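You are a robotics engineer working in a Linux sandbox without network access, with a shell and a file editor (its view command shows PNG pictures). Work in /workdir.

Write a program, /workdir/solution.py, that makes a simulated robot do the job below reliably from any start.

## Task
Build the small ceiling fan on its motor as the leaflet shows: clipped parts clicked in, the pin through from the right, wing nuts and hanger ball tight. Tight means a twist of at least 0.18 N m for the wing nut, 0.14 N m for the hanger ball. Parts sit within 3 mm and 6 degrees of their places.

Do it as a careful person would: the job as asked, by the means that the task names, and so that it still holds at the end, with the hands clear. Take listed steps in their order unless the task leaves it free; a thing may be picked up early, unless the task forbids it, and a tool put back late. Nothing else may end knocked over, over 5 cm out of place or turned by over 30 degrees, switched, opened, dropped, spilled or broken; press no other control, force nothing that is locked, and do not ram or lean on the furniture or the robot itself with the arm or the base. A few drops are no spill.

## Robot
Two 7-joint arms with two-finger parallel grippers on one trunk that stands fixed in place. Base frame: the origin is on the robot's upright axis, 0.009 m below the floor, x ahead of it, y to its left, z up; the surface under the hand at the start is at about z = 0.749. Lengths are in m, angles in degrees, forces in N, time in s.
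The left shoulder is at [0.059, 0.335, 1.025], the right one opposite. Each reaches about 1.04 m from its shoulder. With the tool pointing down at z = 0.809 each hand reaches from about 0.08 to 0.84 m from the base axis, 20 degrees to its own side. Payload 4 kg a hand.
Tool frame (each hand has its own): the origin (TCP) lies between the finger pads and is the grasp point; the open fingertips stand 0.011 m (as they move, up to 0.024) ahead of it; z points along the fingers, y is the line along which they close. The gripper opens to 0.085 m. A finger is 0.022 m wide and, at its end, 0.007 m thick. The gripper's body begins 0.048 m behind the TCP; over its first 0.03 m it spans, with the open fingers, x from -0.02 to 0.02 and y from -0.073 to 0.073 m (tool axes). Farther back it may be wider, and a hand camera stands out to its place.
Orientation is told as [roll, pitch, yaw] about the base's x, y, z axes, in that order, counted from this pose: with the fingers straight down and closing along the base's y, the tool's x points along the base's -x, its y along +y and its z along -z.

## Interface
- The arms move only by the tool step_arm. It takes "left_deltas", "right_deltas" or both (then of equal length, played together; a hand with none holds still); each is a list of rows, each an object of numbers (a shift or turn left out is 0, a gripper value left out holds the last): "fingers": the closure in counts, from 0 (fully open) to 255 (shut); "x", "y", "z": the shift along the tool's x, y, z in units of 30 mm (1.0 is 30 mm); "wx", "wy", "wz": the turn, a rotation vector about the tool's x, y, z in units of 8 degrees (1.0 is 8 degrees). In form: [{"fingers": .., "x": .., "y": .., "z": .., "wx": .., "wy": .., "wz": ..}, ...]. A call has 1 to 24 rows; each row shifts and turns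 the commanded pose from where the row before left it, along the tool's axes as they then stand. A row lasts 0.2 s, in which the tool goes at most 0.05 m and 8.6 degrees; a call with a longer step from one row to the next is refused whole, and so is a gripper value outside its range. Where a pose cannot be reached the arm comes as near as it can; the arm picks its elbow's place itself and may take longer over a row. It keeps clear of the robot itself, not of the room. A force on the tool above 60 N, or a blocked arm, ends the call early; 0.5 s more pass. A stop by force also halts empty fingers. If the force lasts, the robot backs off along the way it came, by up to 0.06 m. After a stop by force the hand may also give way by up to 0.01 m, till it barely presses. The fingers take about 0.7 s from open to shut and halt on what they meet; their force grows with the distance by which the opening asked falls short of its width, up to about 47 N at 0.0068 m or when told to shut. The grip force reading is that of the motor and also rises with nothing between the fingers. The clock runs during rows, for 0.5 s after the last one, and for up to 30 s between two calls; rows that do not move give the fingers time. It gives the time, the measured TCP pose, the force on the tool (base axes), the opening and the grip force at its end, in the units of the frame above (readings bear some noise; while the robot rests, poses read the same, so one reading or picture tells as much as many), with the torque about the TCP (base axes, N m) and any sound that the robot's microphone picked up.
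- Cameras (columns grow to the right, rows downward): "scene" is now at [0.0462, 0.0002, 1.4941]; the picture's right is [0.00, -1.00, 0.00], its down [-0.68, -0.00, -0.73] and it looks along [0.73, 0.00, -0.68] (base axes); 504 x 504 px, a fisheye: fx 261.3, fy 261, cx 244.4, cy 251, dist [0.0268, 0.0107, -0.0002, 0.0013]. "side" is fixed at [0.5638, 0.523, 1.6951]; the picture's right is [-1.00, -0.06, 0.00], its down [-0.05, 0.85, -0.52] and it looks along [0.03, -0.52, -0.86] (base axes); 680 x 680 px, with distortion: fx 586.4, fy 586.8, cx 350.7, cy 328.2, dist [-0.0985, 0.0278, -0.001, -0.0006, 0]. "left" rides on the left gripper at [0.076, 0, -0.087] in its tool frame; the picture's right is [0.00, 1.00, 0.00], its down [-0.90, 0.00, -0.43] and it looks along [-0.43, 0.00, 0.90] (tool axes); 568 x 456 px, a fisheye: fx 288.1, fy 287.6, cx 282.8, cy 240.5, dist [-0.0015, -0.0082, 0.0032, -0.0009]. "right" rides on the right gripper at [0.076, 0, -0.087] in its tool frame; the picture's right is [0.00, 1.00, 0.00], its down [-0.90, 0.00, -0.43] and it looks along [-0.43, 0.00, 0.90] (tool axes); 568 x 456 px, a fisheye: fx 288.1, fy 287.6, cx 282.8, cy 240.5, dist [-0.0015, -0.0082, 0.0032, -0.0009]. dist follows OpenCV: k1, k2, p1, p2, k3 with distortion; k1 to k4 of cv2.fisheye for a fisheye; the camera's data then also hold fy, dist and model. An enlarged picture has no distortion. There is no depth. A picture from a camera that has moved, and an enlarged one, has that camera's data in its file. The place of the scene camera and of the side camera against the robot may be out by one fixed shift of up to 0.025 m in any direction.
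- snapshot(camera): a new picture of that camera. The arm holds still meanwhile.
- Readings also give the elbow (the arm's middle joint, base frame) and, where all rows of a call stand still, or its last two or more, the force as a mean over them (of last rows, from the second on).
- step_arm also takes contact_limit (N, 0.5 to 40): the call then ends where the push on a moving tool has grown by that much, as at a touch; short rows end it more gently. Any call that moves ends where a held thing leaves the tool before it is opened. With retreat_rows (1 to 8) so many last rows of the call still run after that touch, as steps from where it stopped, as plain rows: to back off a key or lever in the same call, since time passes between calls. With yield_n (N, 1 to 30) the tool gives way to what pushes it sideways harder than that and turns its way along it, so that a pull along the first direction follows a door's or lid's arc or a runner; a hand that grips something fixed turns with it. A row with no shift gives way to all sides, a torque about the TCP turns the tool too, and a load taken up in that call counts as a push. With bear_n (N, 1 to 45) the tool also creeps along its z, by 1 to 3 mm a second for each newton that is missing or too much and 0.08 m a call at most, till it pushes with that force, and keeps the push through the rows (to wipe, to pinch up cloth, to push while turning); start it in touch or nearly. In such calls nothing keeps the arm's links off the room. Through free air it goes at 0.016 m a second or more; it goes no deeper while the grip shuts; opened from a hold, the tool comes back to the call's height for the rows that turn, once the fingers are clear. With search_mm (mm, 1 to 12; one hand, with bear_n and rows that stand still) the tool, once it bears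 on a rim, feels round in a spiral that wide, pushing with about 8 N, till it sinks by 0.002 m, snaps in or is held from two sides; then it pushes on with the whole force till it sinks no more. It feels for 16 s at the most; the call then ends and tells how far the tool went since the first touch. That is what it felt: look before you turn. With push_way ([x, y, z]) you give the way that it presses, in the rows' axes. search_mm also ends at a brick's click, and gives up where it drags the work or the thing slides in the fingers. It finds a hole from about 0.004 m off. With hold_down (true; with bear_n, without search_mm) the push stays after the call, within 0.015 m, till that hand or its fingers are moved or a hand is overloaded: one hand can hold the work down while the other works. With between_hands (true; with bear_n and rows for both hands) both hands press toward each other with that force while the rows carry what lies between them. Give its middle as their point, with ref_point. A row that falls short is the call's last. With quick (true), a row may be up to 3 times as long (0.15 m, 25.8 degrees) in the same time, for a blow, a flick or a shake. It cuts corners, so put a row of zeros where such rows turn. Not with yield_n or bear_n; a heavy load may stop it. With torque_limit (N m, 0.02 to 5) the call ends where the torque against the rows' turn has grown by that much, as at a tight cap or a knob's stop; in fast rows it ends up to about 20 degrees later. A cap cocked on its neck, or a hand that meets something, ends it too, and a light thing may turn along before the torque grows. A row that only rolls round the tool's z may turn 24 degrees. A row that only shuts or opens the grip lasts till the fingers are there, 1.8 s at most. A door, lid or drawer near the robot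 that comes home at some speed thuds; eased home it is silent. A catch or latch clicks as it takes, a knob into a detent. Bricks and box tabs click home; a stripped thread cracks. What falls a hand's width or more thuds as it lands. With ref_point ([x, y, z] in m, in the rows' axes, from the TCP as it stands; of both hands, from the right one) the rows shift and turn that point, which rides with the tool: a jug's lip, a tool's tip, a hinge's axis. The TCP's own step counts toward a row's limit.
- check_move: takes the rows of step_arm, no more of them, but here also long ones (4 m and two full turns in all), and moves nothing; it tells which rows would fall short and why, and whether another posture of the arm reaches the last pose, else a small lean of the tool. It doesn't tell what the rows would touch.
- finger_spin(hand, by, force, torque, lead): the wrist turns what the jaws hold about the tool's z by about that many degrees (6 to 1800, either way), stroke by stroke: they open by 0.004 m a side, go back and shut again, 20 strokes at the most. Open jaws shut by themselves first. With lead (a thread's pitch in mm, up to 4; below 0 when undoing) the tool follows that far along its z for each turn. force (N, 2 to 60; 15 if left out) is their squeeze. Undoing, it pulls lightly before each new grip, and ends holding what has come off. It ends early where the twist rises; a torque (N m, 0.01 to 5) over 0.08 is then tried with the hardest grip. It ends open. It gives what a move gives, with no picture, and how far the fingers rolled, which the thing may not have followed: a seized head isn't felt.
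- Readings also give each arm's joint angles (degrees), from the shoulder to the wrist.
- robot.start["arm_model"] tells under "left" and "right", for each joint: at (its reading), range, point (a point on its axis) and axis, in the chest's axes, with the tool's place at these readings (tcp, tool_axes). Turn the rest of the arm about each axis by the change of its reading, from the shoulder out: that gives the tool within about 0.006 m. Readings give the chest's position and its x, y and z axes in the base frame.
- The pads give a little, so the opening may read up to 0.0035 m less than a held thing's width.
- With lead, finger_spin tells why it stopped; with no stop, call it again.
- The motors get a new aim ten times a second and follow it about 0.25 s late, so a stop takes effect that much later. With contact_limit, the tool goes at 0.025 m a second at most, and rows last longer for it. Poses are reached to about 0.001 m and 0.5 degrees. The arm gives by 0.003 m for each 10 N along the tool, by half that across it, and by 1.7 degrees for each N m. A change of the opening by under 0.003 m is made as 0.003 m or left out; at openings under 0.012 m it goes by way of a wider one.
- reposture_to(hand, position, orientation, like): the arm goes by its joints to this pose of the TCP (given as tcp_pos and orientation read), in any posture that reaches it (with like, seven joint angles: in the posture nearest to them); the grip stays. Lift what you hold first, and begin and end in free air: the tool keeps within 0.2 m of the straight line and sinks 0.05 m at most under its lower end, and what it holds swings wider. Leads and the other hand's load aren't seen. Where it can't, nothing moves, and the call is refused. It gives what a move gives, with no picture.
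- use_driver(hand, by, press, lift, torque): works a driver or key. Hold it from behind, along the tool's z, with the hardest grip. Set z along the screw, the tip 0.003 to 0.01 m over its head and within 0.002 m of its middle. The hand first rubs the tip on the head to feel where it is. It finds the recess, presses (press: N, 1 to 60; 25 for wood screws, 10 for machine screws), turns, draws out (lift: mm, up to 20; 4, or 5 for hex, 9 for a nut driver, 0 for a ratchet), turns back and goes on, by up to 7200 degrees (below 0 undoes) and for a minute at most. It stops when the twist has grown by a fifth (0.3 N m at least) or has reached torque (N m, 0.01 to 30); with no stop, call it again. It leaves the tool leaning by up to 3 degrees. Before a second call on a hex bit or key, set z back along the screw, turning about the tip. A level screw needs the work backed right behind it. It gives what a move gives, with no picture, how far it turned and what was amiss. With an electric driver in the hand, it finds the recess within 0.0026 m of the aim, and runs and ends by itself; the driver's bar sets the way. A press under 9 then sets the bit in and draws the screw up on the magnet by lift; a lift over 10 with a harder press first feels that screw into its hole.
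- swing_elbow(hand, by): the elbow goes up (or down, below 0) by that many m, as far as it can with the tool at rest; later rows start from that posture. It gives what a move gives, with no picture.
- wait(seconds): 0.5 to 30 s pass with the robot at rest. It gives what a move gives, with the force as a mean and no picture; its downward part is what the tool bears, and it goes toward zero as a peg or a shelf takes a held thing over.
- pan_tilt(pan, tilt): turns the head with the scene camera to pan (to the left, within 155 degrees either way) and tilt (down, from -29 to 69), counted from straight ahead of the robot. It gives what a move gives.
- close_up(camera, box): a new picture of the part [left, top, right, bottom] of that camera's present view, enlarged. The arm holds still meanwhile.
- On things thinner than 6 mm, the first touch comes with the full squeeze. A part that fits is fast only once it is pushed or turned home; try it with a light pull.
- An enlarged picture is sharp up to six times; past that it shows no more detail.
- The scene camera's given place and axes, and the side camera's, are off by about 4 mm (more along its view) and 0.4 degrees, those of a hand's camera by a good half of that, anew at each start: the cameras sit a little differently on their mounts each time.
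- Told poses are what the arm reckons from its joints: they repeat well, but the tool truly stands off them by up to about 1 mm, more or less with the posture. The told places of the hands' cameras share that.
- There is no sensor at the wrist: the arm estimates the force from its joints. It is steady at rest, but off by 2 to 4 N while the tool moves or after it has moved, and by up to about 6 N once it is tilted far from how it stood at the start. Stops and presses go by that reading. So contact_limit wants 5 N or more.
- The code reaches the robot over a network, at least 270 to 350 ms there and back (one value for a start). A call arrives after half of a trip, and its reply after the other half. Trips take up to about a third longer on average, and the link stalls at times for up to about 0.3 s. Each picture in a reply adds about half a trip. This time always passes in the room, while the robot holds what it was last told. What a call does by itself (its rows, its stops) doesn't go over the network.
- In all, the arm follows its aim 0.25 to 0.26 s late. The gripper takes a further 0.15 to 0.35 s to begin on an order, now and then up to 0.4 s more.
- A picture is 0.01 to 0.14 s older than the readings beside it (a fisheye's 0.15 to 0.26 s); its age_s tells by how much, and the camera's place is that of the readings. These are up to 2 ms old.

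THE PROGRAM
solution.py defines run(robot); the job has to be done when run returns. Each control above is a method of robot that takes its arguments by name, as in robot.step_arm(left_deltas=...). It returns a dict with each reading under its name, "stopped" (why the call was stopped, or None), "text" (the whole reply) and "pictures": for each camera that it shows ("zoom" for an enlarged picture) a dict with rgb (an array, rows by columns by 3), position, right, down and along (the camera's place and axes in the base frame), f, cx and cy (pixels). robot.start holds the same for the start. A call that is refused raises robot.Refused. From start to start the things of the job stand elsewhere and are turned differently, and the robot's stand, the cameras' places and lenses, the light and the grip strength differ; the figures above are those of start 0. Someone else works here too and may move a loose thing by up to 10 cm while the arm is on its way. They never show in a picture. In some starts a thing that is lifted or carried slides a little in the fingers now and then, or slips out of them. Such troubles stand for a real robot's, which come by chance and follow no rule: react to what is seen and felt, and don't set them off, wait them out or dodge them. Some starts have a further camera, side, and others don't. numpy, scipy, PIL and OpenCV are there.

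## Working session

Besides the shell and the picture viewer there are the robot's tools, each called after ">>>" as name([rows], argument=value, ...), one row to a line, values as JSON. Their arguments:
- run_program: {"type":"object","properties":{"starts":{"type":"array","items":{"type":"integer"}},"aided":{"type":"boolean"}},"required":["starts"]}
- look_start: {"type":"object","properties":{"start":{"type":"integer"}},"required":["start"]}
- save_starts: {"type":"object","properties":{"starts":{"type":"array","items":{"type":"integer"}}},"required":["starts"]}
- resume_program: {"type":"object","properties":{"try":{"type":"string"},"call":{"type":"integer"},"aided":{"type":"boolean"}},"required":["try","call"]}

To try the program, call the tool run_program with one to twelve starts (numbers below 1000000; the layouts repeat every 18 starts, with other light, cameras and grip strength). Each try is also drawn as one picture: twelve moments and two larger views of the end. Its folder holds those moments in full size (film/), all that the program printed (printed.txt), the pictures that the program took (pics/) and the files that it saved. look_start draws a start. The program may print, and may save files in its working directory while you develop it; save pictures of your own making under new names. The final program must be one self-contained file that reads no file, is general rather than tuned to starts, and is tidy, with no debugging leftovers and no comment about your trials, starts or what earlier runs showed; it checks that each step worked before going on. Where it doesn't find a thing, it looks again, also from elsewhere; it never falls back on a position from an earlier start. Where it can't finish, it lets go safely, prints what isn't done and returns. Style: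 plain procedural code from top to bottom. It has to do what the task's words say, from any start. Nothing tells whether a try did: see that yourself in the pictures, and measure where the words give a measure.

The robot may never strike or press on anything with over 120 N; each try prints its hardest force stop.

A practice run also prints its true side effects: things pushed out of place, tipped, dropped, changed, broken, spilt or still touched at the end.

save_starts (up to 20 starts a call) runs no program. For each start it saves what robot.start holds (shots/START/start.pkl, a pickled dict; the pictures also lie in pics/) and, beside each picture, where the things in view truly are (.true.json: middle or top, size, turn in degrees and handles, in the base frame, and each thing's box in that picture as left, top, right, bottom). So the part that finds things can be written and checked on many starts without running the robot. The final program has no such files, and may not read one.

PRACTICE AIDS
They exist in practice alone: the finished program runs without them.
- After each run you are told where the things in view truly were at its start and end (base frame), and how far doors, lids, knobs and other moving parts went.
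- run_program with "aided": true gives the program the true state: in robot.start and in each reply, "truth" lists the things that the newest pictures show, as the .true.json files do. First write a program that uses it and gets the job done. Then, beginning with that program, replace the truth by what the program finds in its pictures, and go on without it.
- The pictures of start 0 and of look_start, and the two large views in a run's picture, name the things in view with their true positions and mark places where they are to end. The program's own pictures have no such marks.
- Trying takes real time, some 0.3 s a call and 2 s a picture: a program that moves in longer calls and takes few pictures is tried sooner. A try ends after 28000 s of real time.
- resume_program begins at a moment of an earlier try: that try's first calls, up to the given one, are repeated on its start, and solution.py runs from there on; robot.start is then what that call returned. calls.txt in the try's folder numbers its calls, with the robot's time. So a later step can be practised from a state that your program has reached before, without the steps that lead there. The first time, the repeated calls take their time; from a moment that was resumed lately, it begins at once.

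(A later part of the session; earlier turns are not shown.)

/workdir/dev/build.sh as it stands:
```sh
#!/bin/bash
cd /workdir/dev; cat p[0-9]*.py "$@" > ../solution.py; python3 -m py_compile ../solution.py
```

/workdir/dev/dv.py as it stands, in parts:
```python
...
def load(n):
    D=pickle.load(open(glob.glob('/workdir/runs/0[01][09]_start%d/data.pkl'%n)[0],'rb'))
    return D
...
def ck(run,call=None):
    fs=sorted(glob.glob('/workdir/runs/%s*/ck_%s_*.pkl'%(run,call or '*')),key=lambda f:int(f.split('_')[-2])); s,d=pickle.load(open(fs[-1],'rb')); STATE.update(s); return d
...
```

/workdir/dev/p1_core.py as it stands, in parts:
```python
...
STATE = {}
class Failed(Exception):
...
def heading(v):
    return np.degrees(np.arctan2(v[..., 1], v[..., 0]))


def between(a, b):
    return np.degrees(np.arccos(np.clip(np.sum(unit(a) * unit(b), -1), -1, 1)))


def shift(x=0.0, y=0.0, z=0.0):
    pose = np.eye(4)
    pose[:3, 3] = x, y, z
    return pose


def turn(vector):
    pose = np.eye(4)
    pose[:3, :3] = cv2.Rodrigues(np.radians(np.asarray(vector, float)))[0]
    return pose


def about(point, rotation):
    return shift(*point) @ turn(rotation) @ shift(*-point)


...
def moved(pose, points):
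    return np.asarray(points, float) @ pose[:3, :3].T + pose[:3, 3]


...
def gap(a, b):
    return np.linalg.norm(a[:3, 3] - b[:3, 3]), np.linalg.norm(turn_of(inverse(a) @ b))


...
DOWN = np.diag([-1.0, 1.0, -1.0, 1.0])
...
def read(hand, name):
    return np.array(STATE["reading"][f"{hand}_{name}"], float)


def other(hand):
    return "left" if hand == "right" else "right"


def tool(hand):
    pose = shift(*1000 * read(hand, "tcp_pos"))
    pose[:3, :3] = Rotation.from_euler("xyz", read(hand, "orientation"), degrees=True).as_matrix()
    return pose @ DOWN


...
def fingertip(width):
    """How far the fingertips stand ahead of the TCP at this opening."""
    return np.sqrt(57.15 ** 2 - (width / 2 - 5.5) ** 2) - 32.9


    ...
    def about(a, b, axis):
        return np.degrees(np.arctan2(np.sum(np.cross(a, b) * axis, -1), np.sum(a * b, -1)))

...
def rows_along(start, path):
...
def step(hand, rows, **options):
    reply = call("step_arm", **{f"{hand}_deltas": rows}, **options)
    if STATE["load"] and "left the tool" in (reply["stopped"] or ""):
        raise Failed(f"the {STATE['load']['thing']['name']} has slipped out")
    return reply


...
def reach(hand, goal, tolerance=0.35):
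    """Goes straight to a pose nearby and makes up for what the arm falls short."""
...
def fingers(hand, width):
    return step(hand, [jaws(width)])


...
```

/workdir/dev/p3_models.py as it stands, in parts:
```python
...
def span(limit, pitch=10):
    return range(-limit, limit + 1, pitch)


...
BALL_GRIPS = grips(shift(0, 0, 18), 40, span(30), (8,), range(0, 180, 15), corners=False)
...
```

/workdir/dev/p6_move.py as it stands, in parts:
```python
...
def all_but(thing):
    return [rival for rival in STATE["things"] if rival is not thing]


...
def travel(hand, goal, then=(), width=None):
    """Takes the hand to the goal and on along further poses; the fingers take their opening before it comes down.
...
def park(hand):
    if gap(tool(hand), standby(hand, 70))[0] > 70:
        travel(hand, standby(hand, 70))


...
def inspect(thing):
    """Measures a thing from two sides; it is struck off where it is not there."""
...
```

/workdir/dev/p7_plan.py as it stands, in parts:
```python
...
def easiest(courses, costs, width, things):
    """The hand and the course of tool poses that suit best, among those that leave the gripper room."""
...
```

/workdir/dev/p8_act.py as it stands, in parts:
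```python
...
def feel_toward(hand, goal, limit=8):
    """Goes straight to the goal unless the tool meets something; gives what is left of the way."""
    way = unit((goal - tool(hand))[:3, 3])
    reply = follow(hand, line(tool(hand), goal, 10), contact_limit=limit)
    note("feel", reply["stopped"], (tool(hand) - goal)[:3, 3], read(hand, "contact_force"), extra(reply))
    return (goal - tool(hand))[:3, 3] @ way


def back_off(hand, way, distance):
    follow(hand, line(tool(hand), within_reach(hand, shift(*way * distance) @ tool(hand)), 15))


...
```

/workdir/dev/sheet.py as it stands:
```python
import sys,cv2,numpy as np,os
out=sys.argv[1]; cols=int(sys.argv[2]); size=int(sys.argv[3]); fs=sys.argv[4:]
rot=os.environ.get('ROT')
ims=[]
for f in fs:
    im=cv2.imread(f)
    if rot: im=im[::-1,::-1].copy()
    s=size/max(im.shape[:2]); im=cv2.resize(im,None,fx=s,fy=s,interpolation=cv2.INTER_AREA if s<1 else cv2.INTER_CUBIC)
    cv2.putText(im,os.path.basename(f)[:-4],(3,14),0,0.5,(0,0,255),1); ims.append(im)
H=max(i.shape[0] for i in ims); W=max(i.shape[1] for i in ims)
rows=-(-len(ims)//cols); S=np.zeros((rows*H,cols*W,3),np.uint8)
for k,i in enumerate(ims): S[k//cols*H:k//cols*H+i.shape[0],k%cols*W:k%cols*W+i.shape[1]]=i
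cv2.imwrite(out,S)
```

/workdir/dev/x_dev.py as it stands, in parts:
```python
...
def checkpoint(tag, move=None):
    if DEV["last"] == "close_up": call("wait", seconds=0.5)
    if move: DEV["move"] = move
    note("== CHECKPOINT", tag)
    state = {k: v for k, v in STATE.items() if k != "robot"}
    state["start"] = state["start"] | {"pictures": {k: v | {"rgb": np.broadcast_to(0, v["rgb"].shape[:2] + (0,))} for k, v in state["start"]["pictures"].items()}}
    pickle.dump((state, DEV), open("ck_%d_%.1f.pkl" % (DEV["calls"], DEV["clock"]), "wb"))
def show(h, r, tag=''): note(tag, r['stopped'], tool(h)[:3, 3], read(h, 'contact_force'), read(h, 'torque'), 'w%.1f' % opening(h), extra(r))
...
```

```bash
cd /workdir; for s in 14 16 9 12; do grep -B4 "not yet tight" runs/032_start$s/log.txt | grep -v STOPPED | sed "s/stopped in row \([0-9]*\) (.* hand): the torque grew.*measured one/TQ\1/; s/stopped in row [0-9]* (.* hand): the force on the tool changed.*as far along as the tool got/TOUCH/; s/  */ /g" | cut -c1-150; done; W=150 ./L 032 14 1890 1990 | grep -v "   err\|gripped\|STOPPED"
```

```text
1031 t1755 feel None [ 0.3 0.36 -0.05] [0. 0.4 0.9] {}
1032 t1759 stroke 10 TQ6 [600.4 -99.8 843.9] [-1.3 0. 1.7] [-0.11 -0.15 0.04] w12.7 {}
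1034 t1764 confirm None [600.1 -99.8 843.7] [-3.5 -1.1 1.4] [ 0.12 -0.59 0.13] w13.2 {}
1036 t1767 FAILED advance (wing nut) the wing nut is not yet tight
--
1405 t2511 feel None [-0.5 0.63 0.33] [-1.2 0.1 1.7] {}
1406 t2512 stroke 1 TQ3 [605.7 22.5 847.2] [-2.5 1.1 1.6] [-0.32 -0.38 0.12] w12.7 {}
1408 t2517 confirm None [606. 22.3 847.4] [ 1.2 -0.4 0.7] [-0.06 -0.18 0.2 ] w13.2 {}
1410 t2520 FAILED advance (wing nut) the wing nut is not yet tight
--
1426 t2552 feel None [-0.05 0.25 0.07] [0. 0.9 3.7] {}
1427 t2553 stroke 0 TQ4 [606.3 21.7 848.1] [1.6 0.5 2.7] [-0.12 0.07 0.09] w12.7 {}
1429 t2560 confirm None [606.5 21.7 848.1] [ 0.6 -0.9 0.8] [-0.03 -0.19 -0.05] w13.2 {}
1431 t2562 FAILED advance (wing nut) the wing nut is not yet tight
--
1459 t2622 feel None [-0.15 -0.07 -0.52] [-1.8 -1.4 2. ] {}
1460 t2623 stroke 3 TQ3 [607.1 22.4 844.7] [-1.7 0.2 1.5] [-0.07 -0.36 0.05] w11.9 {}
1462 t2628 confirm None [607. 22.9 844.7] [-0.5 -0.6 1.7] [-0.09 -0.28 0.17] w12.4 {}
1464 t2631 FAILED advance (wing nut) the wing nut is not yet tight
--
1485 t2682 stroke 1 TQ3 [607.9 21. 847.3] [-1.6 0.2 -0.7] [-0.08 -0.3 0.12] w12.7 {}
1487 t2686 confirm TQ5 [607.4 21.4 847. ] [-1.2 1.2 0.4] [-0.2 -0.19 0.13] w12.7 {}
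1489 t2691 confirm None [606.8 21.1 846.1] [-1.2 0.8 1.5] [-0.3 -0.13 0.17] w13.2 {}
1491 t2693 FAILED advance (wing nut) the wing nut is not yet tight
--
1576 t2848 feel None [-0.49 -0.32 -0.31] [-0.7 -0.7 1.1] {}
1577 t2852 stroke 0 TQ6 [608.4 21.8 845.1] [-0.7 -1.2 1.4] [ 0.06 -0.03 0.25] w12.4 {}
1579 t2856 confirm None [607.9 21.8 845.6] [-0.7 -1.2 -0.1] [-0.32 -0.07 0.21] w12.7 {}
1581 t2859 FAILED advance (wing nut) the wing nut is not yet tight
1013 t1809 feel None [ 0.31 -0.44 -0.6 ] [-0.3 1.5 -1.3] {}
1014 t1812 stroke 4 TQ5 [ 728. -159.4 844. ] [-0.6 2.7 0.1] [-0.41 0.02 0.2 ] w12.4 {}
1016 t1817 confirm None [ 727.8 -159.6 843.9] [ 1.5 2. -0.3] [-0.44 0.23 0.18] w12.9 {}
1018 t1820 FAILED advance (wing nut) the wing nut is not yet tight
--
1047 t1886 stroke 3 TQ6 [ 727.7 -159.6 843.7] [0.8 1.6 1.3] [-0.3 0.19 0.01] w12.4 {}
1049 t1890 confirm TQ8 [ 727.7 -159.4 843.7] [ 0. -0.3 0.3] [-0.13 0.4 0.11] w12.4 {}
1051 t1897 confirm None [ 728.1 -159.5 843.9] [-1. 0.3 0.8] [-0.21 -0.17 0.11] w12.4 {}
1053 t1899 FAILED advance (wing nut) the wing nut is not yet tight
--
1330 t2419 feel None [-0.6 0.5 -0.72] [0.1 1.1 2.9] {}
1331 t2424 stroke 1 TQ8 [728.6 -39.5 844.3] [-1.7 1.4 0.7] [-0.19 -0.32 -0.1 ] w12.9 {}
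1333 t2428 confirm None [728.9 -39.2 844.8] [0. 1.6 1.2] [-0.26 0.09 -0.11] w13.1 {}
1335 t2431 FAILED advance (wing nut) the wing nut is not yet tight
--
1377 t2528 feel None [ 0.08 -0.15 0.61] [0. 1.7 0.4] {}
1378 t2530 stroke 6 TQ4 [728.7 -39.1 842.6] [-0.6 1.4 2.6] [-0.19 0.11 -0.04] w12.4 {}
1380 t2535 confirm None [729.2 -39. 842.9] [-0.2 0.5 -0.3] [-0.03 -0.11 0.04] w12.4 {}
1382 t2538 FAILED advance (wing nut) the wing nut is not yet tight
892 t1605 feel None [-0.36 0.43 -0.36] [-1.1 1.5 0.9] {}
893 t1607 stroke 4 TQ3 [ 736.7 -138.5 850. ] [-3.2 1.8 1.2] [-0.25 -0.33 -0.01] w12.4 {}
895 t1613 confirm None [ 736.6 -139. 849.7] [-2.8 -0.6 0.6] [-0.03 -0.25 -0.07] w12.7 {}
897 t1616 FAILED advance (wing nut) the wing nut is not yet tight
1168 t2096 feel None [-0.52 0.27 -0.13] [ 2.7 -0.2 2.8] {}
1169 t2101 stroke 3 TQ8 [607.2 98.5 850.7] [ 0.6 -0.2 1.1] [-0.12 0.12 0.06] w12.1 {}
1171 t2107 confirm None [607.2 98.8 850.5] [ 1.6 -1.3 2.1] [ 0.08 0.38 -0.11] w12.5 {}
1173 t2110 FAILED advance (wing nut) the wing nut is not yet tight
--
1341 t2483 feel None [-0.3 0.08 -0.76] [-1.3 -1.1 1.9] {}
1342 t2488 stroke 10 TQ7 [727. 91.4 847.5] [-0.3 -0.8 0.6] [-0.04 0.15 -0.03] w12.9 {}
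1344 t2493 confirm None [727.2 91.2 847.5] [0.3 0.4 1.5] [-0.12 0.46 0.02] w13.3 {}
1346 t2496 FAILED advance (wing nut) the wing nut is not yet tight
1893 t3409 feel None [-0.11 0.25 -0.18] [-3.3 0.8 1.8]
1893 t3409 == CHECKPOINT at ball
1895 t3417 stroke 0 120 None [661.8 -43.2 945.5] [-3.1 0.4 1.9] [-0.13 -0.29 0.06] w39.7
1901 t3430 stroke 1 62 row 9 (right hand): TORQUE [662.4 -45.5 944.9] [-2.4 0. 0.5] [-0.22 -0.29 0.03] w39.7
1904 t3437 confirm 101 None [661.7 -43.1 944.8] [-1.4 2. 1.2] [-0.47 -0.17 0.15] w39.7
1909 t3451 stroke 2 120 None [662.4 -42.8 945.6] [-2.7 -2.2 -0.2] [0.11 -0.1 0.21] w39.7
1915 t3463 stroke 3 65 row 10 (right hand): TORQUE [662.6 -45.3 945.3] [-0.3 -1.9 2.3] [0.3 0. 0.11] w39.7
1918 t3470 confirm 95 row 12 (right hand): TORQUE [662. -43.8 945.5] [-1.7 0.1 -0.3] [0.08 -0.13 0.15] w39.7
1926 t3482 UNTANGLE
1932 t3494 inspect hanger ball True 0.45 0.47 [0.74 0.5 3.31] low 167.08 tilt 0.12
1933 t3496 FAILED advance (hanger ball) the hanger ball is not home
1941 t3508 inspect hanger ball True 0.45 0.46 [-0.13 0.07 0.01] low 167.08 tilt 0.17
1946 t3518 feel None [-0.32 -0.58 0.45] [-0.2 0.1 1.2]
1946 t3518 == CHECKPOINT at ball
1951 t3529 stroke 0 120 row 15 (right hand): TORQUE [661.9 -43.4 943.3] [-0.5 0.5 0.6] [-0.27 0.13 0.38] w39.7
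1954 t3535 confirm 159 None [662. -41.8 943.5] [-1. -1.3 0.2] [0.16 -0.12 0.17] w39.7
1958 t3547 stroke 1 120 None [662.4 -43.3 943.6] [-3.2 1.8 2.3] [-0.14 -0.3 0.02] w40.0
1964 t3559 stroke 2 53 row 8 (right hand): TORQUE [663.8 -45.9 942.7] [-1.9 1. 2.2] [-0.31 -0.15 0.06] w40.0
1967 t3567 confirm 92 None [661.8 -44.1 942.8] [-1.1 0.5 2.4] [-0.13 -0.17 0.21] w40.0
1972 t3578 stroke 3 120 None [661.5 -43.5 943.7] [-2.5 0.8 0.3] [-0.19 -0.18 0.27] w39.7
1979 t3592 stroke 4 53 row 8 (right hand): TORQUE [663.1 -45.5 943.7] [-2.3 -0.1 0. ] [-0.02 -0.31 0.03] w40.0
1982 t3600 confirm 92 None [661.7 -44.1 943.6] [-2.1 -2.7 1.2] [0.4 0. 0.18] w39.7
1989 t3613 stroke 5 68 row 10 (right hand): TORQUE [662.5 -45.3 944.2] [-0.7 0.3 1.8] [0.1 -0.06 -0.05] w40.0
```

```bash
cd /workdir; cat > /tmp/a.py <<'E'
import glob,re,numpy as np,pickle
for d in sorted(glob.glob('/workdir/runs/032_*')):
    out=[];s=''
    for l in open(d+'/log.txt'):
        w=l.split()
        if len(w)<4: continue
        m=re.search(r'in row (\d+)',l)
        if w[2]=='stroke': s+='.' if not m else '(%s)'%m[1]
        if w[2]=='confirm': s+='-' if not m else 'c%s'%m[1]
        if w[2]=='FITTED' and w[3] in('wing','hanger'): out.append(s+' z'+re.findall(r'\[([-\d. e]+)\]',l)[0].split()[2]); s=''
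    T,M=pickle.load(open(d+'/end.pkl','rb'))
    print(d[-2:],' | '.join(out),[round(1000*t['centre'][2]-M[2,3],1) for t in T if t['name'] in('wing nut','hanger ball')])
print(T[-1])
E
python3 /tmp/a.py; for s in 3 6 8 13; do tail -3 runs/032_start$s/log.txt | cut -c1-80; grep "at ball" runs/032_start$s/log.txt; done
```

```text
11 ............(4)c9c9 z-0.56 | ............(4)c8c7 z0.7 | .............(3)c8c4 z-0.06 | ............(9)c10c11 z0.02 | .........(3)c4 z0.35 [np.float64(20.0), np.float64(20.0), np.float64(20.0), np.float64(20.0)]
12 ............(6)c14c11 z0.65 | ............(8)c9c3 z0.59 | ...(8)-........(9)c7c11 z0.53 | ..........(7)-...(4)c8c9 z-0.08 | .....(13)-.(4)-.(7)c3 z0.5 [np.float64(20.5), np.float64(20.5), np.float64(20.5), np.float64(20.5)]
13 ....(9)-.......(8)c9c4 z0.2 | ............(10)c10c5 z0.02 | ............(6)c11c5 z0.03 | .............(4)c6c5 z0.46 | .........(3)c4 z0.2 [np.float64(20.2), np.float64(20.2), np.float64(20.2), np.float64(20.2)]
14 ..........(6)-..(7)c7c11 z1.17 | .............(3)c6c9 z1.3 | ............(10)c8c6 z-0.52 | .(3)-(4)-...(3)-.(3)c5-(6)-.......(8)c8c11 z-1.97 | .(9)-.(10)c12(15)-.(8)-.(8)-(10)c3 z1.17 [np.float64(19.6), np.float64(19.6), np.float64(19.6), np.float64(19.6)]
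15 ............(8)c10c6 z0.53 | .............(4)c6c6 z0.52 | .............(3)c7c12 z1.34 | ............(10)c6c5 z0.65 | .........(3)c4 z0.76 [np.float64(20.6), np.float64(20.6), np.float64(20.6), np.float64(20.6)]
16 ....(5)-...(6)c8-.....(5)c5c9 z0.18 | ............(10)c6c10 z0.03 | .(8)-......(4)-.....(6)c5c5 z-0.36 | ............(8)c6c10 z0.09 [np.float64(19.3), np.float64(19.3), np.float64(19.3), np.float64(19.3)]
17 ............(8)c8c11 z-0.01 | .............(4)c8c7 z0.74 | ....(3)-........(8)c12c12 z1.15 | ........(6)-....(7)c9c10 z-0.27 | .........(3)c4 z0.2 [np.float64(19.0), np.float64(19.0), np.float64(19.0), np.float64(19.0)]
t3 ............(7)c7c6 z1.3 | ............(4)c7c12 z0.36 | ............(10)c9c6 z0.2 | ............(6)c11c5 z1.09 | .........(3)c4 z-0.32 [np.float64(20.3), np.float64(20.3), np.float64(20.3), np.float64(20.3)]
t6 ............(9)c9c11 z0.75 | ............(6)c12c4 z0.67 | ............(8)c11c9 z0.56 | ............(5)c10c8 z0.21 | .........(3)c3 z0.64 [np.float64(19.7), np.float64(19.7), np.float64(19.7), np.float64(19.7)]
t7 ............(10)c8c7 z-0.14 | ............(7)c10c10 z1.27 | ............(9)c7c11 z0.66 | ............(4)c7c6 z0.88 | .........(3)c4 z0.62 [np.float64(19.8), np.float64(19.8), np.float64(19.8), np.float64(19.8)]
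t8 ............(9)c7c5 z0.31 | ............(8)c10c10 z0.6 | .............(3)c7c5 z0.25 | ............(7)c6c5 z0.28 | ........(15)c5 z0.21 [np.float64(19.7), np.float64(19.7), np.float64(19.7), np.float64(19.7)]
t9 ....(3)-........(9)c8c5 z0.98 | ............(8)c8c5 z0.56 | ............(8)c11c6 z1. | ............(6)c8c5 z0.9 | ......(3)-..(9)c6 z1.07 [np.float64(19.5), np.float64(19.5), np.float64(19.5), np.float64(19.5)]
{'name': 'wing nut', 'centre': [0.746, -0.017, 0.82], 'size': [0.031, 0.014, 0.018], 'yaw': 59.0, 'tilt': 0, 'foot_top_z': [0.811, 0.829]}
1572 t2997 == CHECKPOINT step
1573 t3002    joints right [-59.  20.  26.  85.  -9.  77.   9.] [547.   0.  76. 
1574 t3003 real time 4064.12 cpu 117.27
1502 t2842 == CHECKPOINT at ball
1613 t2920 == CHECKPOINT step
1614 t2925    joints left [-81.  20. -21.  84.   7.  77.  -6.] [547.  -0.  76.  
1615 t2926 real time 4072.87 cpu 138.49
1545 t2775 == CHECKPOINT at ball
1576 t2837 == CHECKPOINT step
1578 t2845    joints right [-67.  19.  15.  84.  -5.  77.   5.] [547.   0.  76. 
1579 t2847 real time 3874.29 cpu 119.48
1522 t2710 == CHECKPOINT at ball
1889 t3508 == CHECKPOINT step
1891 t3516    joints left [-80.  21. -23.  83.   8.  77.  -7.] [547.  -0.  76.  
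1892 t3517 real time 4557.72 cpu 227.49
1826 t3360 == CHECKPOINT at ball
```

```bash
cd /workdir; cat > dev/e7.py <<'E'
def experiment():
    thing = next(t for t in STATE["things"] if t["name"] == "hanger ball")
    centre, width = thing["pose"][:3, 3], 40
    holds = np.array([shift(*centre) @ hold["pose"] for hold in BALL_GRIPS])
    turns = np.array([about(centre, -Z * angle) for angle in range(0, 161, 8)])
    hand, course = easiest(turns @ holds[:, None], between(holds[:, :3, 2], -Z) / 15, width + 14, all_but(thing))
    park(other(hand))
    travel(hand, shift(0, 0, 30) @ course[0], width=width + 14)
    feel_toward(hand, course[0])
    fingers(hand, 0)
    show(hand, STATE["reading"], "gripped")
    checkpoint("x")
    path = [about(centre, -Z * a) @ tool(hand) for a in range(4, 161, 4)]
    rows = rows_along(tool(hand), path)
    for i in range(0, len(rows), 2):
        r = step(hand, rows[i:i + 2])
        show(hand, r, "ball %d %.0f" % (4 * i + 8, gap(tool(hand), course[0])[1]))
        if abs(read(hand, "torque")[2]) > 1.6 or "crack" in STATE["heard"]: break
    fingers(hand, 60); back_off(hand, Z, 40)
    STATE["heard"] = ""
    thing = min((t for t in STATE["things"] if t["name"] == "wing nut"), key=lambda t: t["pose"][0, 3])
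    thing["fitted"] = False
    inspect(thing)
    jaw = 12.5
    forks = np.array([shift(*thing["pose"][:3, 3] + 10 * Z) @ turn(moved(turn(Z * bearing), Y * -lean)) @ turn(Z * (heading(thing["pose"][:3, 1]) + f)) @ DOWN
                      @ shift(0, 0, -fingertip(jaw)) for lean in range(0, 18, 2) for bearing in span(90, 15) for f in (0, 180)])
    rolls = np.array([turn(Z * roll) for roll in range(0, 120, 15)])
    hand, (fork, *_) = easiest(forks[:, None] @ rolls, between(forks[:, :3, 2], -Z) / 8, jaw, all_but(thing))
    park(other(hand))
    travel(hand, shift(0, 0, 20) @ fork, width=jaw)
    reach(hand, shift(0, 0, 11) @ fork, 0.6)
    feel_toward(hand, fork)
    for i in range(20):
        r = step(hand, [{"wz": 0.5}] * 2)
        show(hand, r, "nut %d" % (8 * i + 8))
        if abs(read(hand, "torque")[2]) > 1.3 or "crack" in STATE["heard"]: break
    print(' \n'*1200)
E
dev/build.sh x_dev.py e7.py
```

```text
(no output)
```

>>> resume_program(try="032_start8", call=1576, aided=true)

```text
start 8: the program ran to its end; ended at 2918 s after 54 calls; force stops 0; side effects: cf nut1 is still touched; picture: runs/034_start8/film.png
truly, at the start (base frame, m): small blade middle [0.474, 0.142, 0.759], turned -101.0 degrees; blade clamp middle [0.735, -0.31, 0.762], turned -7.0 degrees; small blade middle [0.666, 0.1, 0.75], turned 0.0 degrees; blade clamp middle [0.728, -0.365, 0.762], turned -7.0 degrees; small blade middle [0.707, 0.271, 0.764], turned 83.0 degrees; blade clamp middle [0.722, -0.421, 0.762], turned -7.0 degrees; small blade middle [0.848, 0.321, 0.751], turned -62.0 degrees; blade clamp middle [0.715, -0.477, 0.762], turned -7.0 degrees; short downrod middle [0.58, -0.297, 0.814], turned -97.0 degrees; clevis pin middle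 [0.504, -0.23, 0.752], turned -128.0 degrees; yoke cover middle [0.46, -0.346, 0.773], turned 53.0 degrees; ceiling canopy middle [0.447, -0.577, 0.762], turned 93.0 degrees; wing nut middle [0.668, -0.187, 0.754], turned -26.0 degrees; wing nut middle [0.637, -0.326, 0.754], turned 1.0 degrees; wing nut middle [0.788, -0.418, 0.752], turned 59.0 degrees; wing nut middle [0.798, -0.484, 0.752], turned 136.0 degrees
truly, at the end (base frame, m): small blade middle [0.55, 0.066, 0.801], turned 126.0 degrees; blade clamp middle [0.696, -0.126, 0.806], turned 127.0 degrees; small blade middle [0.767, 0.036, 0.801], turned 36.0 degrees; blade clamp middle [0.575, -0.11, 0.806], turned 37.0 degrees; small blade middle [0.52, -0.151, 0.801], turned -143.0 degrees; blade clamp middle [0.59, 0.011, 0.806], turned 127.0 degrees; small blade middle [0.738, -0.18, 0.801], turned -52.0 degrees; blade clamp middle [0.712, -0.005, 0.806], turned 37.0 degrees; short downrod middle [0.645, -0.056, 0.861], turned -97.0 degrees; clevis pin middle [0.643, -0.059, 0.817], turned -97.0 degrees; yoke cover middle [0.644, -0.057, 0.826], turned 55.0 degrees; ceiling canopy middle [0.646, -0.056, 0.871], turned 117.0 degrees; wing nut middle [0.696, -0.125, 0.818], turned 179.0 degrees; wing nut middle [0.575, -0.11, 0.818], turned -58.0 degrees; wing nut middle [0.591, 0.011, 0.818], turned 133.0 degrees; wing nut middle [0.711, -0.005, 0.818], turned 68.0 degrees
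```

```bash
cd /workdir; W=130 ./L 034 8
```

```text
1576 t2837 resumed 0.50 /workdir/runs/032_start8/ck_1576_2837.4.pkl
1580 t2846 feel None [-0.44 -0.32 -0.33] [-0.6 -1.2 1.1]
1581 t2848 gripped None [643.2 -57.5 941.7] [-0.7 -1.6 0.5] [0.25 -0.04 0.19] w39.7
1581 t2848 == CHECKPOINT x
1582 t2849 ball 8 7 None [643.1 -57.1 941.3] [0.2 -0.7 1. ] [0.13 0. 0.76] w40.0
1583 t2850 ball 16 15 None [643.1 -58.3 941.1] [-1.3 -2.9 -0.3] [0.29 0.01 0.47] w39.7
1584 t2852 ball 24 23 None [643.3 -57.4 941.1] [0.5 0. -0.9] [0.22 -0.04 0.86] w38.3
1585 t2854 ball 32 30 None [642.7 -58.3 940.9] [-2.9 -1.9 -0.7] [0.06 0.05 0.99] w39.7
1586 t2856 ball 40 39 None [642.9 -58.4 940.8] [-4.4 -1.2 -1.8] [-0.02 -0.03 0.7 ] w40.0
1587 t2857 ball 48 47 None [643.9 -57.7 941.1] [-1.4 -1.1 -2.9] [0.17 -0.05 0.46] w39.1
1588 t2858 ball 56 54 None [644.2 -57.3 941.3] [1.2 -0.8 -3.3] [0.06 -0.12 1.18] w38.9
1589 t2859 ball 64 63 None [643.4 -57.6 941.3] [1. -2.4 -2.9] [0.3 0.13 0.8 ] w39.7
1590 t2861 ball 72 71 None [643.7 -57.5 941.5] [-0.7 -2.3 -2.8] [0.33 0.05 0.75] w40.0
1591 t2862 ball 80 79 None [644.2 -57.5 941.6] [-0.4 -2.1 -3.8] [0.21 0.09 0.29] w39.1
1592 t2863 ball 88 86 None [643.1 -57.7 941.7] [-0.8 -2.8 -0.1] [0.3 0.19 1.14] w38.9
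1593 t2864 ball 96 95 None [643.6 -57.4 941.4] [-0.2 -1.4 -2.5] [0.15 0.16 0.78] w40.0
1594 t2866 ball 104 103 None [643.9 -57.6 941.6] [1.8 -0.2 -2.1] [0.03 0.07 0.63] w39.7
1595 t2867 ball 112 111 None [643.6 -57.6 941.6] [0. -1.3 -1. ] [0.05 0.09 0.55] w38.9
1596 t2868 ball 120 118 None [644. -57.9 941.5] [-0.2 -2. -1.7] [0.07 0.1 1.06] w39.1
1597 t2869 ball 128 127 None [642.9 -57.5 941.4] [-0.6 -2.4 -2.7] [0.34 0.06 0.75] w40.0
1598 t2871 ball 136 135 None [643.4 -58. 941.6] [-0.8 -2.3 -1.3] [0.15 0.12 0.61] w39.7
1599 t2872 ball 144 143 None [643.6 -58.2 941.6] [-1.1 -3.8 -0.7] [0.04 0.05 0.85] w38.3
1600 t2873 ball 152 151 None [643.2 -57.9 941.4] [-0.9 -2.2 -2.6] [0.09 0.07 1.03] w39.7
1601 t2874 ball 160 159 None [643.4 -58.3 941.6] [-0.8 -2.9 -3. ] [0. 0.14 0.66] w40.0
1612 t2891 inspect wing nut True 0.55 0.54 [-0.81 0.53 0.6 ] low 64.29 tilt 1.80
1612 t2891 err insb wing nut [-0.11 -0.27 0.4 ] tilt 2/0
1619 t2902 feel None [0.22 -0.07 0.03] [0.8 -0.2 2. ]
1620 t2903 nut 8 None [574.4 -112.8 844. ] [0.9 -1.6 -0.3] [0.24 0.32 0.28] w12.8
1621 t2904 nut 16 None [573.7 -112.5 843.9] [0.6 -0.7 -0.1] [0.23 0.27 0.19] w12.8
1622 t2907 nut 24 None [574.1 -112.5 844.8] [-2.2 -3.3 4.3] [0.25 0.08 0.35] w10.7
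1623 t2908 nut 32 None [573.2 -112. 845. ] [-2.2 -2.7 2.2] [0.49 0.09 0.29] w13.6
1624 t2910 nut 40 None [573. -111.9 844.9] [-3.5 -2.1 3.3] [0.51 -0.11 0.74] w16.8
1625 t2911 nut 48 None [573.1 -111.6 845. ] [-2.5 -1.4 0.5] [0.38 -0.2 0.94] w18.0
1626 t2912 nut 56 None [572.9 -111.6 845. ] [-4. -1.4 1.7] [0.41 -0.49 1.12] w18.0
1627 t2914 nut 64 None [572.8 -111.5 845.1] [-4.1 -2.2 1.3] [0.38 -0.43 1.12] w18.3
1628 t2915 nut 72 None [573.1 -111.1 845.1] [-1.9 -0.8 1.1] [0.09 0.06 1.11] w19.1
1629 t2916 nut 80 None [573.4 -111.1 844.9] [-2.6 -0.7 3.7] [-0.09 0.12 1.17] w19.7
1630 t2917 nut 88 None [573.6 -111.2 844.8] [-1.9 0.6 1.7] [-0.07 -0.14 1.35] w20.0
1630 t2917 real time 247.74 cpu 3.91
```

```bash
cd /workdir; for s in 3 6 7 8 9 11 12 13 14 15 16 17; do grep -v "joints\|CHECKPOINT" runs/032_start$s/log.txt | grep -B5 "did not get hold" | grep -v "FAILED.*get hold\|plan" | sed "s/^/$s /; s/stopped in row [0-9]* (.* hand): the force on the tool changed.*as far along as the tool got/TOUCH/; s/  */ /g" | cut -c1-130; done
```

```text
7 538 t950 pick clamp right lean 5.00 support 0.67 shift [ 0.54 -0.14 0.07]
7 538 t950 err pick clamp [-0.16 0.36 0.35] tilt 1/0
7 542 t955 feel None [ 0.18 -0.53 0.34] [-0.9 -1.4 2.3] {}
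7 543 t957 STOPPED step_arm stopped in row 1 (right hand): the held thing left the tool; the commanded pose is now the measured on
7 543 t957 shut [ 0.18 -1.23 4.44] [-0.7 -1.3 2.6] 0.00 22 32.8
7 --
7 603 t1050 pick clamp right lean 5.00 support 0.66 shift [ 0.27 -0.58 0.1 ]
7 603 t1050 err pick clamp [0.23 0.06 0.35] tilt 1/0
7 607 t1056 feel None [ 0.19 0.4 -0.86] [-0.4 -0.9 2.2] {}
7 609 t1059 STOPPED step_arm stopped in row 1 (right hand): the held thing left the tool; the commanded pose is now the measured o
7 609 t1059 shut [ 0.09 -0.3 2.14] [-0.8 0.3 5.5] 0.00 22 33.9
16 576 t1068 pick blade right lean 6.19 support 0.65 shift [0.56 0.19 0.03]
16 576 t1068 err pick blade [-0.53 -0.2 0.43] tilt 7/7
16 578 t1071 feel None [-0.39 -0.4 -0.19] [-0.5 2.1 1.9] {}
16 579 t1073 shut [-0.09 0.5 2.41] [1. 3.2 4.7] 0.00 44 38.6
16 --
16 748 t1363 pick clamp right lean 5.00 support 0.61 shift [0.25 0.24 0.03]
16 748 t1363 err pick clamp [-0.33 0.25 0.95] tilt 0/0
16 750 t1366 feel None [ 0.05 -0.35 -0.16] [ 0. 1. -0.9] {}
16 751 t1368 STOPPED step_arm stopped in row 1 (right hand): the held thing left the tool; the commanded pose is now the measured 
16 751 t1368 shut [-0.15 1.25 3.44] [-0.7 1.9 2.4] 0.00 22 37.9
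17 661 t1233 pick clamp right lean 0.00 support 0.43 shift [-0.22 -0.06 0.19]
17 661 t1233 err pick clamp [-1.16 -0.02 0.05] tilt 1/0
17 665 t1239 feel None [-0.14 -0.68 -1.09] [-1.2 1. 1.6] {}
17 667 t1242 shut [0.56 0.12 2.31] [-1.7 -1.3 3.9] 0.00 22 37.5
```

```bash
cd /workdir; cat > /tmp/a.py <<'E'
from dv import *
import re,os
for d in sorted(glob.glob('/workdir/runs/032_*')):
    out=[]
    L=open(d+'/log.txt').read().splitlines()
    for i,l in enumerate(L):
        w=l.split()
        if len(w)<4: continue
        v=[np.array(x.split(),float) for x in re.findall(r'\[([-\d. e]+)\]',l)]
        if w[2]=='pick': name=w[3]
        if w[2]=='err' and w[3]=='pick': e=v[0][2]
        if w[2]=='shut' and name=='clamp':
            s='%s e%.1f z%.1f w%s/%s'%(w[0],e,v[0][2],w[-3][:4],w[-2])
            f=[k for k in L[i:i+6] if 'CHECKPOINT picked' in k]
            if f:
                m=ck(os.path.basename(d),f[0].split()[0])['move']; s+=' d%.1f'%(6-moved(m['pose'],Z*fingertip(m['width']))[2])
            out.append(s)
    print(d[-2:],' | '.join(out))
E
./P /tmp/a.py; ./K 032 7 4 400 0538 0553 0554 0603 0619 2>&1 | tail -1; ls runs/032_start7/k05[3-6]*
```

```text
11 877 e-0.8 z-0.2 w21.6/22 d1.3 | 911 e-0.0 z0.0 w21.2/22 d2.0 | 948 e-0.2 z0.1 w21.6/22 d1.2 | 981 e-0.4 z0.3 w21.6/22 d0.9
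12 561 e-0.8 z-0.1 w21.5/22 d3.5 | 599 e-0.6 z0.8 w49.1/50 d2.2 | 634 e-0.1 z-0.1 w49.1/50 d5.2 | 669 e-0.1 z0.4 w21.5/22 d-0.1
13 757 e0.1 z-0.1 w21.7/22 d3.5 | 791 e-0.4 z0.5 w49.3/50 d4.2 | 828 e-0.3 z0.5 w49.3/50 d4.3 | 865 e-0.4 z0.0 w21.7/22 d0.1 | 957 e0.1 z0.7 w21.7/22 d-0.5
14 795 e0.4 z0.1 w21.6/22 d2.9 | 832 e0.6 z0.6 w21.3/22 d0.8 | 869 e0.4 z0.0 w21.6/22 d3.3 | 907 e0.1 z0.2 w21.6/22 d1.2
15 885 e-0.4 z0.5 w21.6/22 d3.1 | 922 e-0.0 z-0.1 w21.6/22 d3.4 | 959 e-0.5 z-0.9 w21.6/22 d2.7 | 996 e-0.6 z0.1 w21.1/22 d1.9
16 708 e0.4 z0.1 w21.6/22 d1.9 | 751 e0.9 z3.4 w0.00/22 | 780 e-0.0 z-0.3 w21.6/22 d0.6 | 818 e0.5 z-0.1 w21.2/22 d2.1 | 915 e1.0 z0.3 w21.6/22 d4.6 | 953 e0.6 z0.2 w21.6/22 d1.7
17 593 e-0.1 z0.1 w21.2/22 d3.3 | 630 e0.4 z-0.1 w21.2/22 d3.6 | 667 e0.1 z2.3 w0.00/22 | 689 e0.3 z0.1 w49.2/50 d5.0 | 724 e0.5 z0.1 w21.6/22 d1.8
t3 464 e0.3 z-0.5 w21.5/22 d4.0 | 501 e-0.5 z0.1 w21.5/22 d3.4 | 538 e0.3 z0.1 w21.5/22 d3.5 | 575 e0.1 z-0.1 w21.1/22 d2.2
t6 633 e0.2 z0.3 w21.7/22 d1.8 | 668 e0.7 z0.1 w49.0/50 d3.4 | 713 e0.5 z-0.6 w49.0/50 d5.7 | 751 e1.2 z0.8 w21.7/22 d-0.3
t7 506 e0.5 z0.4 w21.6/22 d1.7 | 543 e0.3 z4.4 w0.00/22 | 573 e0.4 z0.3 w21.6/22 d0.2 | 609 e0.3 z2.1 w0.00/22 | 639 e0.4 z-0.2 w21.6/22 d1.5 | 676 e0.5 z0.7 w21.1/22 d1.5
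t8 527 e-0.1 z-0.5 w21.5/22 d3.9 | 562 e0.5 z0.3 w21.5/22 d3.6 | 599 e0.6 z0.8 w21.5/22 d2.9 | 634 e0.5 z0.4 w21.5/22 d1.8
t9 695 e-0.1 z0.4 w21.6/22 d0.8 | 731 e-0.1 z0.2 w21.6/22 d1.9 | 768 e1.4 z0.1 w21.6/22 d2.1 | 805 e1.6 z0.4 w21.6/22 d0.9
ls: cannot access 'k0619*.jpg': No such file or directory
runs/032_start7/k0532_insa.jpg
runs/032_start7/k0532_insb.jpg
runs/032_start7/k0538_pick.jpg
runs/032_start7/k0554_insa.jpg
runs/032_start7/k0554_insb.jpg
runs/032_start7/k0563_insa.jpg
runs/032_start7/k0563_insb.jpg
runs/032_start7/k0569_pick.jpg
```

```bash
cd /workdir; for s in 9 12 17 7; do echo "## $s"; grep -v "joints\|CHECKPOINT\|SOUND heard snap" runs/032_start$s/log.txt | grep -B4 "is not where\|fell short\|not home" | grep -v "plan\|^--" | sed "s/stopped in row [0-9]* (.* hand): the force on the tool changed.*as far along as the tool got/TOUCH/; s/  */ /g; s/^\([0-9]*\) t[0-9]* /\1 /" | cut -c1-125; done
```

```text
## 9
191 press None [652.9 -73.6 845.5] [-4.1 0.8 16.5] [-0.33 0.26 -0.01] w0.0 {}
192 press None [652.8 -73.7 845.3] [-5.7 0. 23. ] [-0.15 0.11 -0.03] w0.0 {}
193 press None [652.1 -73.7 844.3] [-3.6 1.8 26.8] [-0.36 -0.05 0.1 ] w0.0 {heard:snap}
204 inspect terminal block True 0.50 0.49 [0.68 0.88 2.57] low 55.37 tilt 0.89
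205 FAILED advance (terminal block) the terminal block is not home
979 FAILED advance (wing nut) the wing nut has moved
989 tumble 0.18 0.19 (21.64 104.84)
989 inspect wing nut False 0.41 0.18 [ 7.4 2.04 -5.72] low -13.84 tilt 0.48
989 err!!! insb wing nut [ 4.44 2.93 -13.64] tilt 0/0
989 FAILED advance (wing nut) the wing nut is not where it was
1063 err insb wing nut [1.27 0.15 0.21] tilt 1/0
1072 tumble 0.25 0.22 (5.43 72.42)
1072 inspect wing nut False 0.48 0.25 [-0.01 -0.43 -1.14] low -0.22 tilt 0.54
1072 err insb wing nut [ 0.8 0.54 -0. ] tilt 1/0
1072 FAILED advance (wing nut) the wing nut is not where it was
1248 FITTED wing nut [ 1.25 -0.15 0.56] 0.70 failures 3
1256 tumble 0.22 0.23 (4.51 78.05)
1256 inspect wing nut False 0.53 0.22 [ 0.01 -0.32 0.12] low 0.03 tilt 1.26
1256 err insb wing nut [1.31 0.27 0.33] tilt 1/0
1256 FAILED advance (wing nut) the wing nut is not where it was
## 12
727 CAUGHT wing nut [ 0.27 -1.47 0. ] 3.41
728 short (5.70 0.59) [ -6.5 60.1 -23.5 73.8 -35.3 57.9 115.5] (589.86 55.88 67.82 126.00)
729 short (5.70 0.74) [ -6.4 60.2 -23.4 73.5 -35.3 58.2 114.9] (589.86 55.88 67.82 126.00)
730 short (5.39 0.76) [ -6.5 59.8 -23.6 74.1 -35.3 57.5 115.3] (589.86 55.88 67.82 126.00)
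730 FAILED advance (wing nut) the arm fell short
740 err!!! left wing nut [-9.67 23.15 10.31] tilt 90/0
750 TUMBLED 0.04 0.18 (22.65 126.60)
750 inspect wing nut False -0.44 0.18 [ 13.57 -20.05 -12.61] low -7.02 tilt 63.29
750 err!!! insb wing nut [ 3.91 3.1 -2.29] tilt 63/0
750 FAILED advance (wing nut) the wing nut is not where it was
## 17
142 pick terminal block left lean 30.00 support 0.00 shift [0.01 0. 0. ]
142 FAILED advance (terminal block) the terminal block has moved
152 tumble 0.00 -0.15 (108.15 59.71)
152 inspect terminal block False -0.50 0.00 [0.07 0.03 0.05] low -1.40 tilt 92.60
152 FAILED advance (terminal block) the terminal block is not where it was
909 err left wing nut [-0.56 0.08 2.42] tilt 117/117
919 tumble 0.25 -0.00 (12.02 147.97)
919 inspect wing nut False 0.35 0.25 [-0.86 0.57 -1.93] low -0.09 tilt 114.53
919 err insb wing nut [-1.42 0.65 0.49] tilt 115/117
919 FAILED advance (wing nut) the wing nut is not where it was
1227 FITTED wing nut [-0.73 1.04 1.15] 2.65 failures 1
1235 tumble 0.23 -0.01 (12.43 147.36)
1235 inspect wing nut False 0.34 0.23 [ 0.9 -0.46 -1.26] low -0.31 tilt 115.31
1235 err insb wing nut [-1.22 0.52 0.22] tilt 115/117
1235 FAILED advance (wing nut) the wing nut is not where it was
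## 7
902 CAUGHT wing nut [-0.45 -1.43 0. ] 3.79
903 short (5.64 0.58) [-23.5 63.4 -35.9 73.5 -27.1 41.4 100. ] (592.60 63.75 57.25 119.00)
904 short (5.56 0.81) [-23.1 63.5 -35.5 72.5 -26.8 42.7 99.3] (592.60 63.75 57.25 119.00)
905 short (5.23 0.84) [-23.1 63.2 -35.6 73.1 -26.7 41.8 99.7] (592.60 63.75 57.25 119.00)
905 FAILED advance (wing nut) the arm fell short
```

```bash
cd /workdir; cat dev/p4_fit.py; python3 dev/sheet.py my/a.png 4 380 runs/032_start9/k0989* runs/032_start9/k1256* runs/032_start17/k1235* runs/032_start9/k0204*
```

```text
# ---------------------------------------------------------------- fitting models to pictures

def view_of(picture, correction=np.eye(4)):
    told = shift(*1000 * picture["position"])
    told[:3, :3] = Rotation.from_matrix(np.c_[picture["right"], picture["down"], picture["along"]]).as_matrix()
    return {"told": told, "pose": told @ correction, "f": picture["f"], "gripper": [],
            "centre": np.array([picture["cx"], picture["cy"]]) - 0.5,
            "rgb": cv2.GaussianBlur(picture["rgb"].astype(np.float32), (0, 0), 0.8)}


def project(view, points):
    local = moved(inverse(view["pose"]), points)
    return view["centre"] + view["f"] * local[..., :2] / np.maximum(local[..., 2:], 1.0)


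def in_picture(view, pixels, border=4):
    return np.all((pixels > border) & (pixels < np.array(view["rgb"].shape[1::-1]) - 1 - border), -1)


def sample(image, pixels):
    pixels = pixels.astype(np.float32)
    return cv2.remap(image, pixels[..., 0], pixels[..., 1], cv2.INTER_LINEAR, borderMode=cv2.BORDER_REPLICATE)


def hidden(eye, points, faces):
    """Which points have one of the triangles between them and the eye."""
    rays, faces = points - eye, faces - eye
    axis = unit(rays.sum(0))
    across = np.array([np.cross(axis, X + Y), np.cross(axis, X - Y)]).T
    seen, spots = (v @ across / np.maximum(v @ axis, 1)[..., None] for v in (rays, faces))
    faces = faces[np.all((spots.min(1) < seen.max(0, initial=-9)) & (spots.max(1) > seen.min(0, initial=9)), 1)]
    sides = np.cross(faces, np.roll(faces, -1, 1))
    depth = np.sum(sides[:, 0] * faces[:, 2], 1)
    sides, depth = sides[depth < -1e-6], depth[depth < -1e-6]
    a, b, c = (rays @ sides[:, i].T for i in range(3))
    return np.any((a <= 0) & (b <= 0) & (c <= 0) & (a + b + c < 1.0002 * depth), 1)


def seen_edges(model, pose, view, blockers=(), most=700):
    """The numbers of the model's edge points that show in the view, and which of them are outline."""
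    back = inverse(pose)
    eye = moved(back, view["pose"][:3, 3])
    left, right = (np.sum(model[side] * (eye - model["points"]), 1) > 0 for side in ("left", "right"))
    shown = np.flatnonzero((left != right) | (model["crease"] & left))
    shown = shown[in_picture(view, project(view, moved(pose, model["points"][shown])))]
    shown = shown[::len(shown) // (2 * most) + 1]
    for faces in [model["faces"], *(moved(back, blocker) for blocker in (*view["gripper"], *blockers))]:
        shown = shown[~hidden(eye, model["points"][shown], faces)]
    return shown, (left != right)[shown]


def find_edges(model, pose, view, reach, blockers):
    """Searches the picture across each seen edge point for steps in colour."""
    shown, outline = seen_edges(model, pose, view, blockers)
    if len(shown) < 8:
        return None
    points = moved(pose, model["points"][shown])
    scale = view["f"] / np.median(moved(inverse(view["pose"]), points)[:, 2])
    pixels = project(view, points)
    along = unit(project(view, points + 0.1 * model["ways"][shown] @ pose[:3, :3].T) - pixels)
    across = along[:, ::-1] * [1, -1]
    half = int(reach * scale) + 3
    lines = pixels[:, None] + across[:, None] * np.arange(-half - 2, half + 3)[:, None]
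    colours = sum(sample(view["rgb"], lines + along[:, None] * side) for side in (-2, 0, 2)) / 3
    rise = colours[:, 2:] - colours[:, :-2]
    rise = np.linalg.norm(rise - 0.55 * rise.mean(2, keepdims=True), axis=2)
    before, peak, after = rise[:, :-2], rise[:, 1:-1], rise[:, 2:]
    places = np.arange(-half, half + 1) + 0.5 * (after - before) / np.maximum(2 * peak - before - after, 1e-3)
    strength = (peak >= before) * (peak > after) * peak ** 2 / (peak ** 2 + 60) * (peak / (peak + 15)) ** 0.5
    return {"view": view, "points": model["points"][shown], "pixels": pixels, "across": across, "scale": scale,
            "places": places, "strength": strength, "outline": outline}


def edge_errors(edges, pose, spread):
    """For each edge point: the way (mm) to its likeliest step, its weight, and how a shift would move it."""
    view, points = edges["view"], moved(pose, edges["points"])
    offsets = np.sum((project(view, points) - edges["pixels"]) * edges["across"], 1)
    errors = (edges["places"] - offsets[:, None]) / edges["scale"]
    weights = edges["strength"] * np.exp(-0.5 * np.minimum((errors / max(spread, 1.2 / edges["scale"])) ** 2, 60))
    best = np.arange(len(points)), weights.argmax(1)
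    local = moved(inverse(view["pose"]), points)
    slopes = np.c_[edges["across"], -np.sum(edges["across"] * local[:, :2], 1) / local[:, 2]]
    slopes = slopes * view["f"] / local[:, 2:] / edges["scale"] @ view["pose"][:3, :3].T
    return errors[best], weights[best], slopes, points


def fit(model, guess, views, slack, reach=3.0, axes=np.eye(4), blockers=()):
    """The pose near the guess at which the model's edges meet the pictures', and their support (0 to 1).

    Slack tells how far the guess may be off: three shifts and three turns along the given axes.
    """
    axes = axes[:3, :3]
    stiffness = np.diag(1 / np.r_[slack[:3], np.radians(slack[3:])] ** 2)
    pose, change = guess.copy(), np.zeros(6)
    for spread in np.geomspace(reach / 1.5, 0.2, 4):
        found = [edges for view in views if (edges := find_edges(model, pose, view, 2.2 * spread, blockers))]
        if not found:
            return guess, 0.0
        for narrowing in (1, 1, 1, 0.8, 0.8, 0.65):
            errors, weights, slopes, points = map(np.concatenate, zip(*(
                edge_errors(edges, pose, spread * narrowing) for edges in found)))
            rates = np.c_[slopes @ axes, np.cross(points - pose[:3, 3], slopes) @ axes]
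            weighted = rates.T * weights / (0.6 + 2 * spread) ** 2
            delta = np.linalg.solve(weighted @ rates + stiffness, weighted @ errors - stiffness @ change)
            change += delta
            pose[:3, :3] = turn(np.degrees(axes @ delta[3:]))[:3, :3] @ pose[:3, :3]
            pose[:3, 3] += axes @ delta[:3]
    outline = np.concatenate([edges["outline"] for edges in found])
    return pose, np.average(weights, weights=0.3 + outline)


def calibrate(views, motor):
    """The motor's pose and the camera's offset from its told place that suit all the views best."""
    correction, motor = np.eye(4), motor.copy()
    slack = np.r_[3, 3, 5, np.radians([0.4] * 3), 50, 50, 50, np.radians([0.15, 0.15, 10]), [0.35] * 3 * len(views)]
    change = np.zeros(len(slack))
    for spread in np.geomspace(5, 0.22, 28):
        normal, pull, support = np.diag(slack ** -2), -change * slack ** -2, []
        for number, view in enumerate(views):
            own = slice(12 + 3 * number, 15 + 3 * number)
            view["pose"], pose = view["told"] @ correction, shift(*change[own]) @ motor
            edges = find_edges(MOTOR, pose, view, 2.2 * spread, ())
            if edges is None:
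                return motor, correction, 0.0
            errors, weights, slopes, points = edge_errors(edges, pose, spread)
            axes, rates = view["pose"][:3, :3], np.zeros((len(errors), len(slack)))
            rates[:, :6] = -np.c_[slopes @ axes, np.cross(points - view["pose"][:3, 3], slopes) @ axes]
            rates[:, 6:12] = np.c_[slopes, np.cross(points - pose[:3, 3], slopes)]
            rates[:, own] = slopes
            weighted = rates.T * weights / (0.6 + 2 * spread) ** 2
            normal, pull = normal + weighted @ rates, pull + weighted @ errors
            support.append(weights.mean())
        delta = np.linalg.solve(normal, pull)
        change += delta
        correction = correction @ shift(*delta[:3]) @ turn(np.degrees(delta[3:6]))
        motor[:3, :3] = turn(np.degrees(delta[9:12]))[:3, :3] @ motor[:3, :3]
        motor[:3, 3] += delta[6:9]
    return motor, correction, min(support)
```

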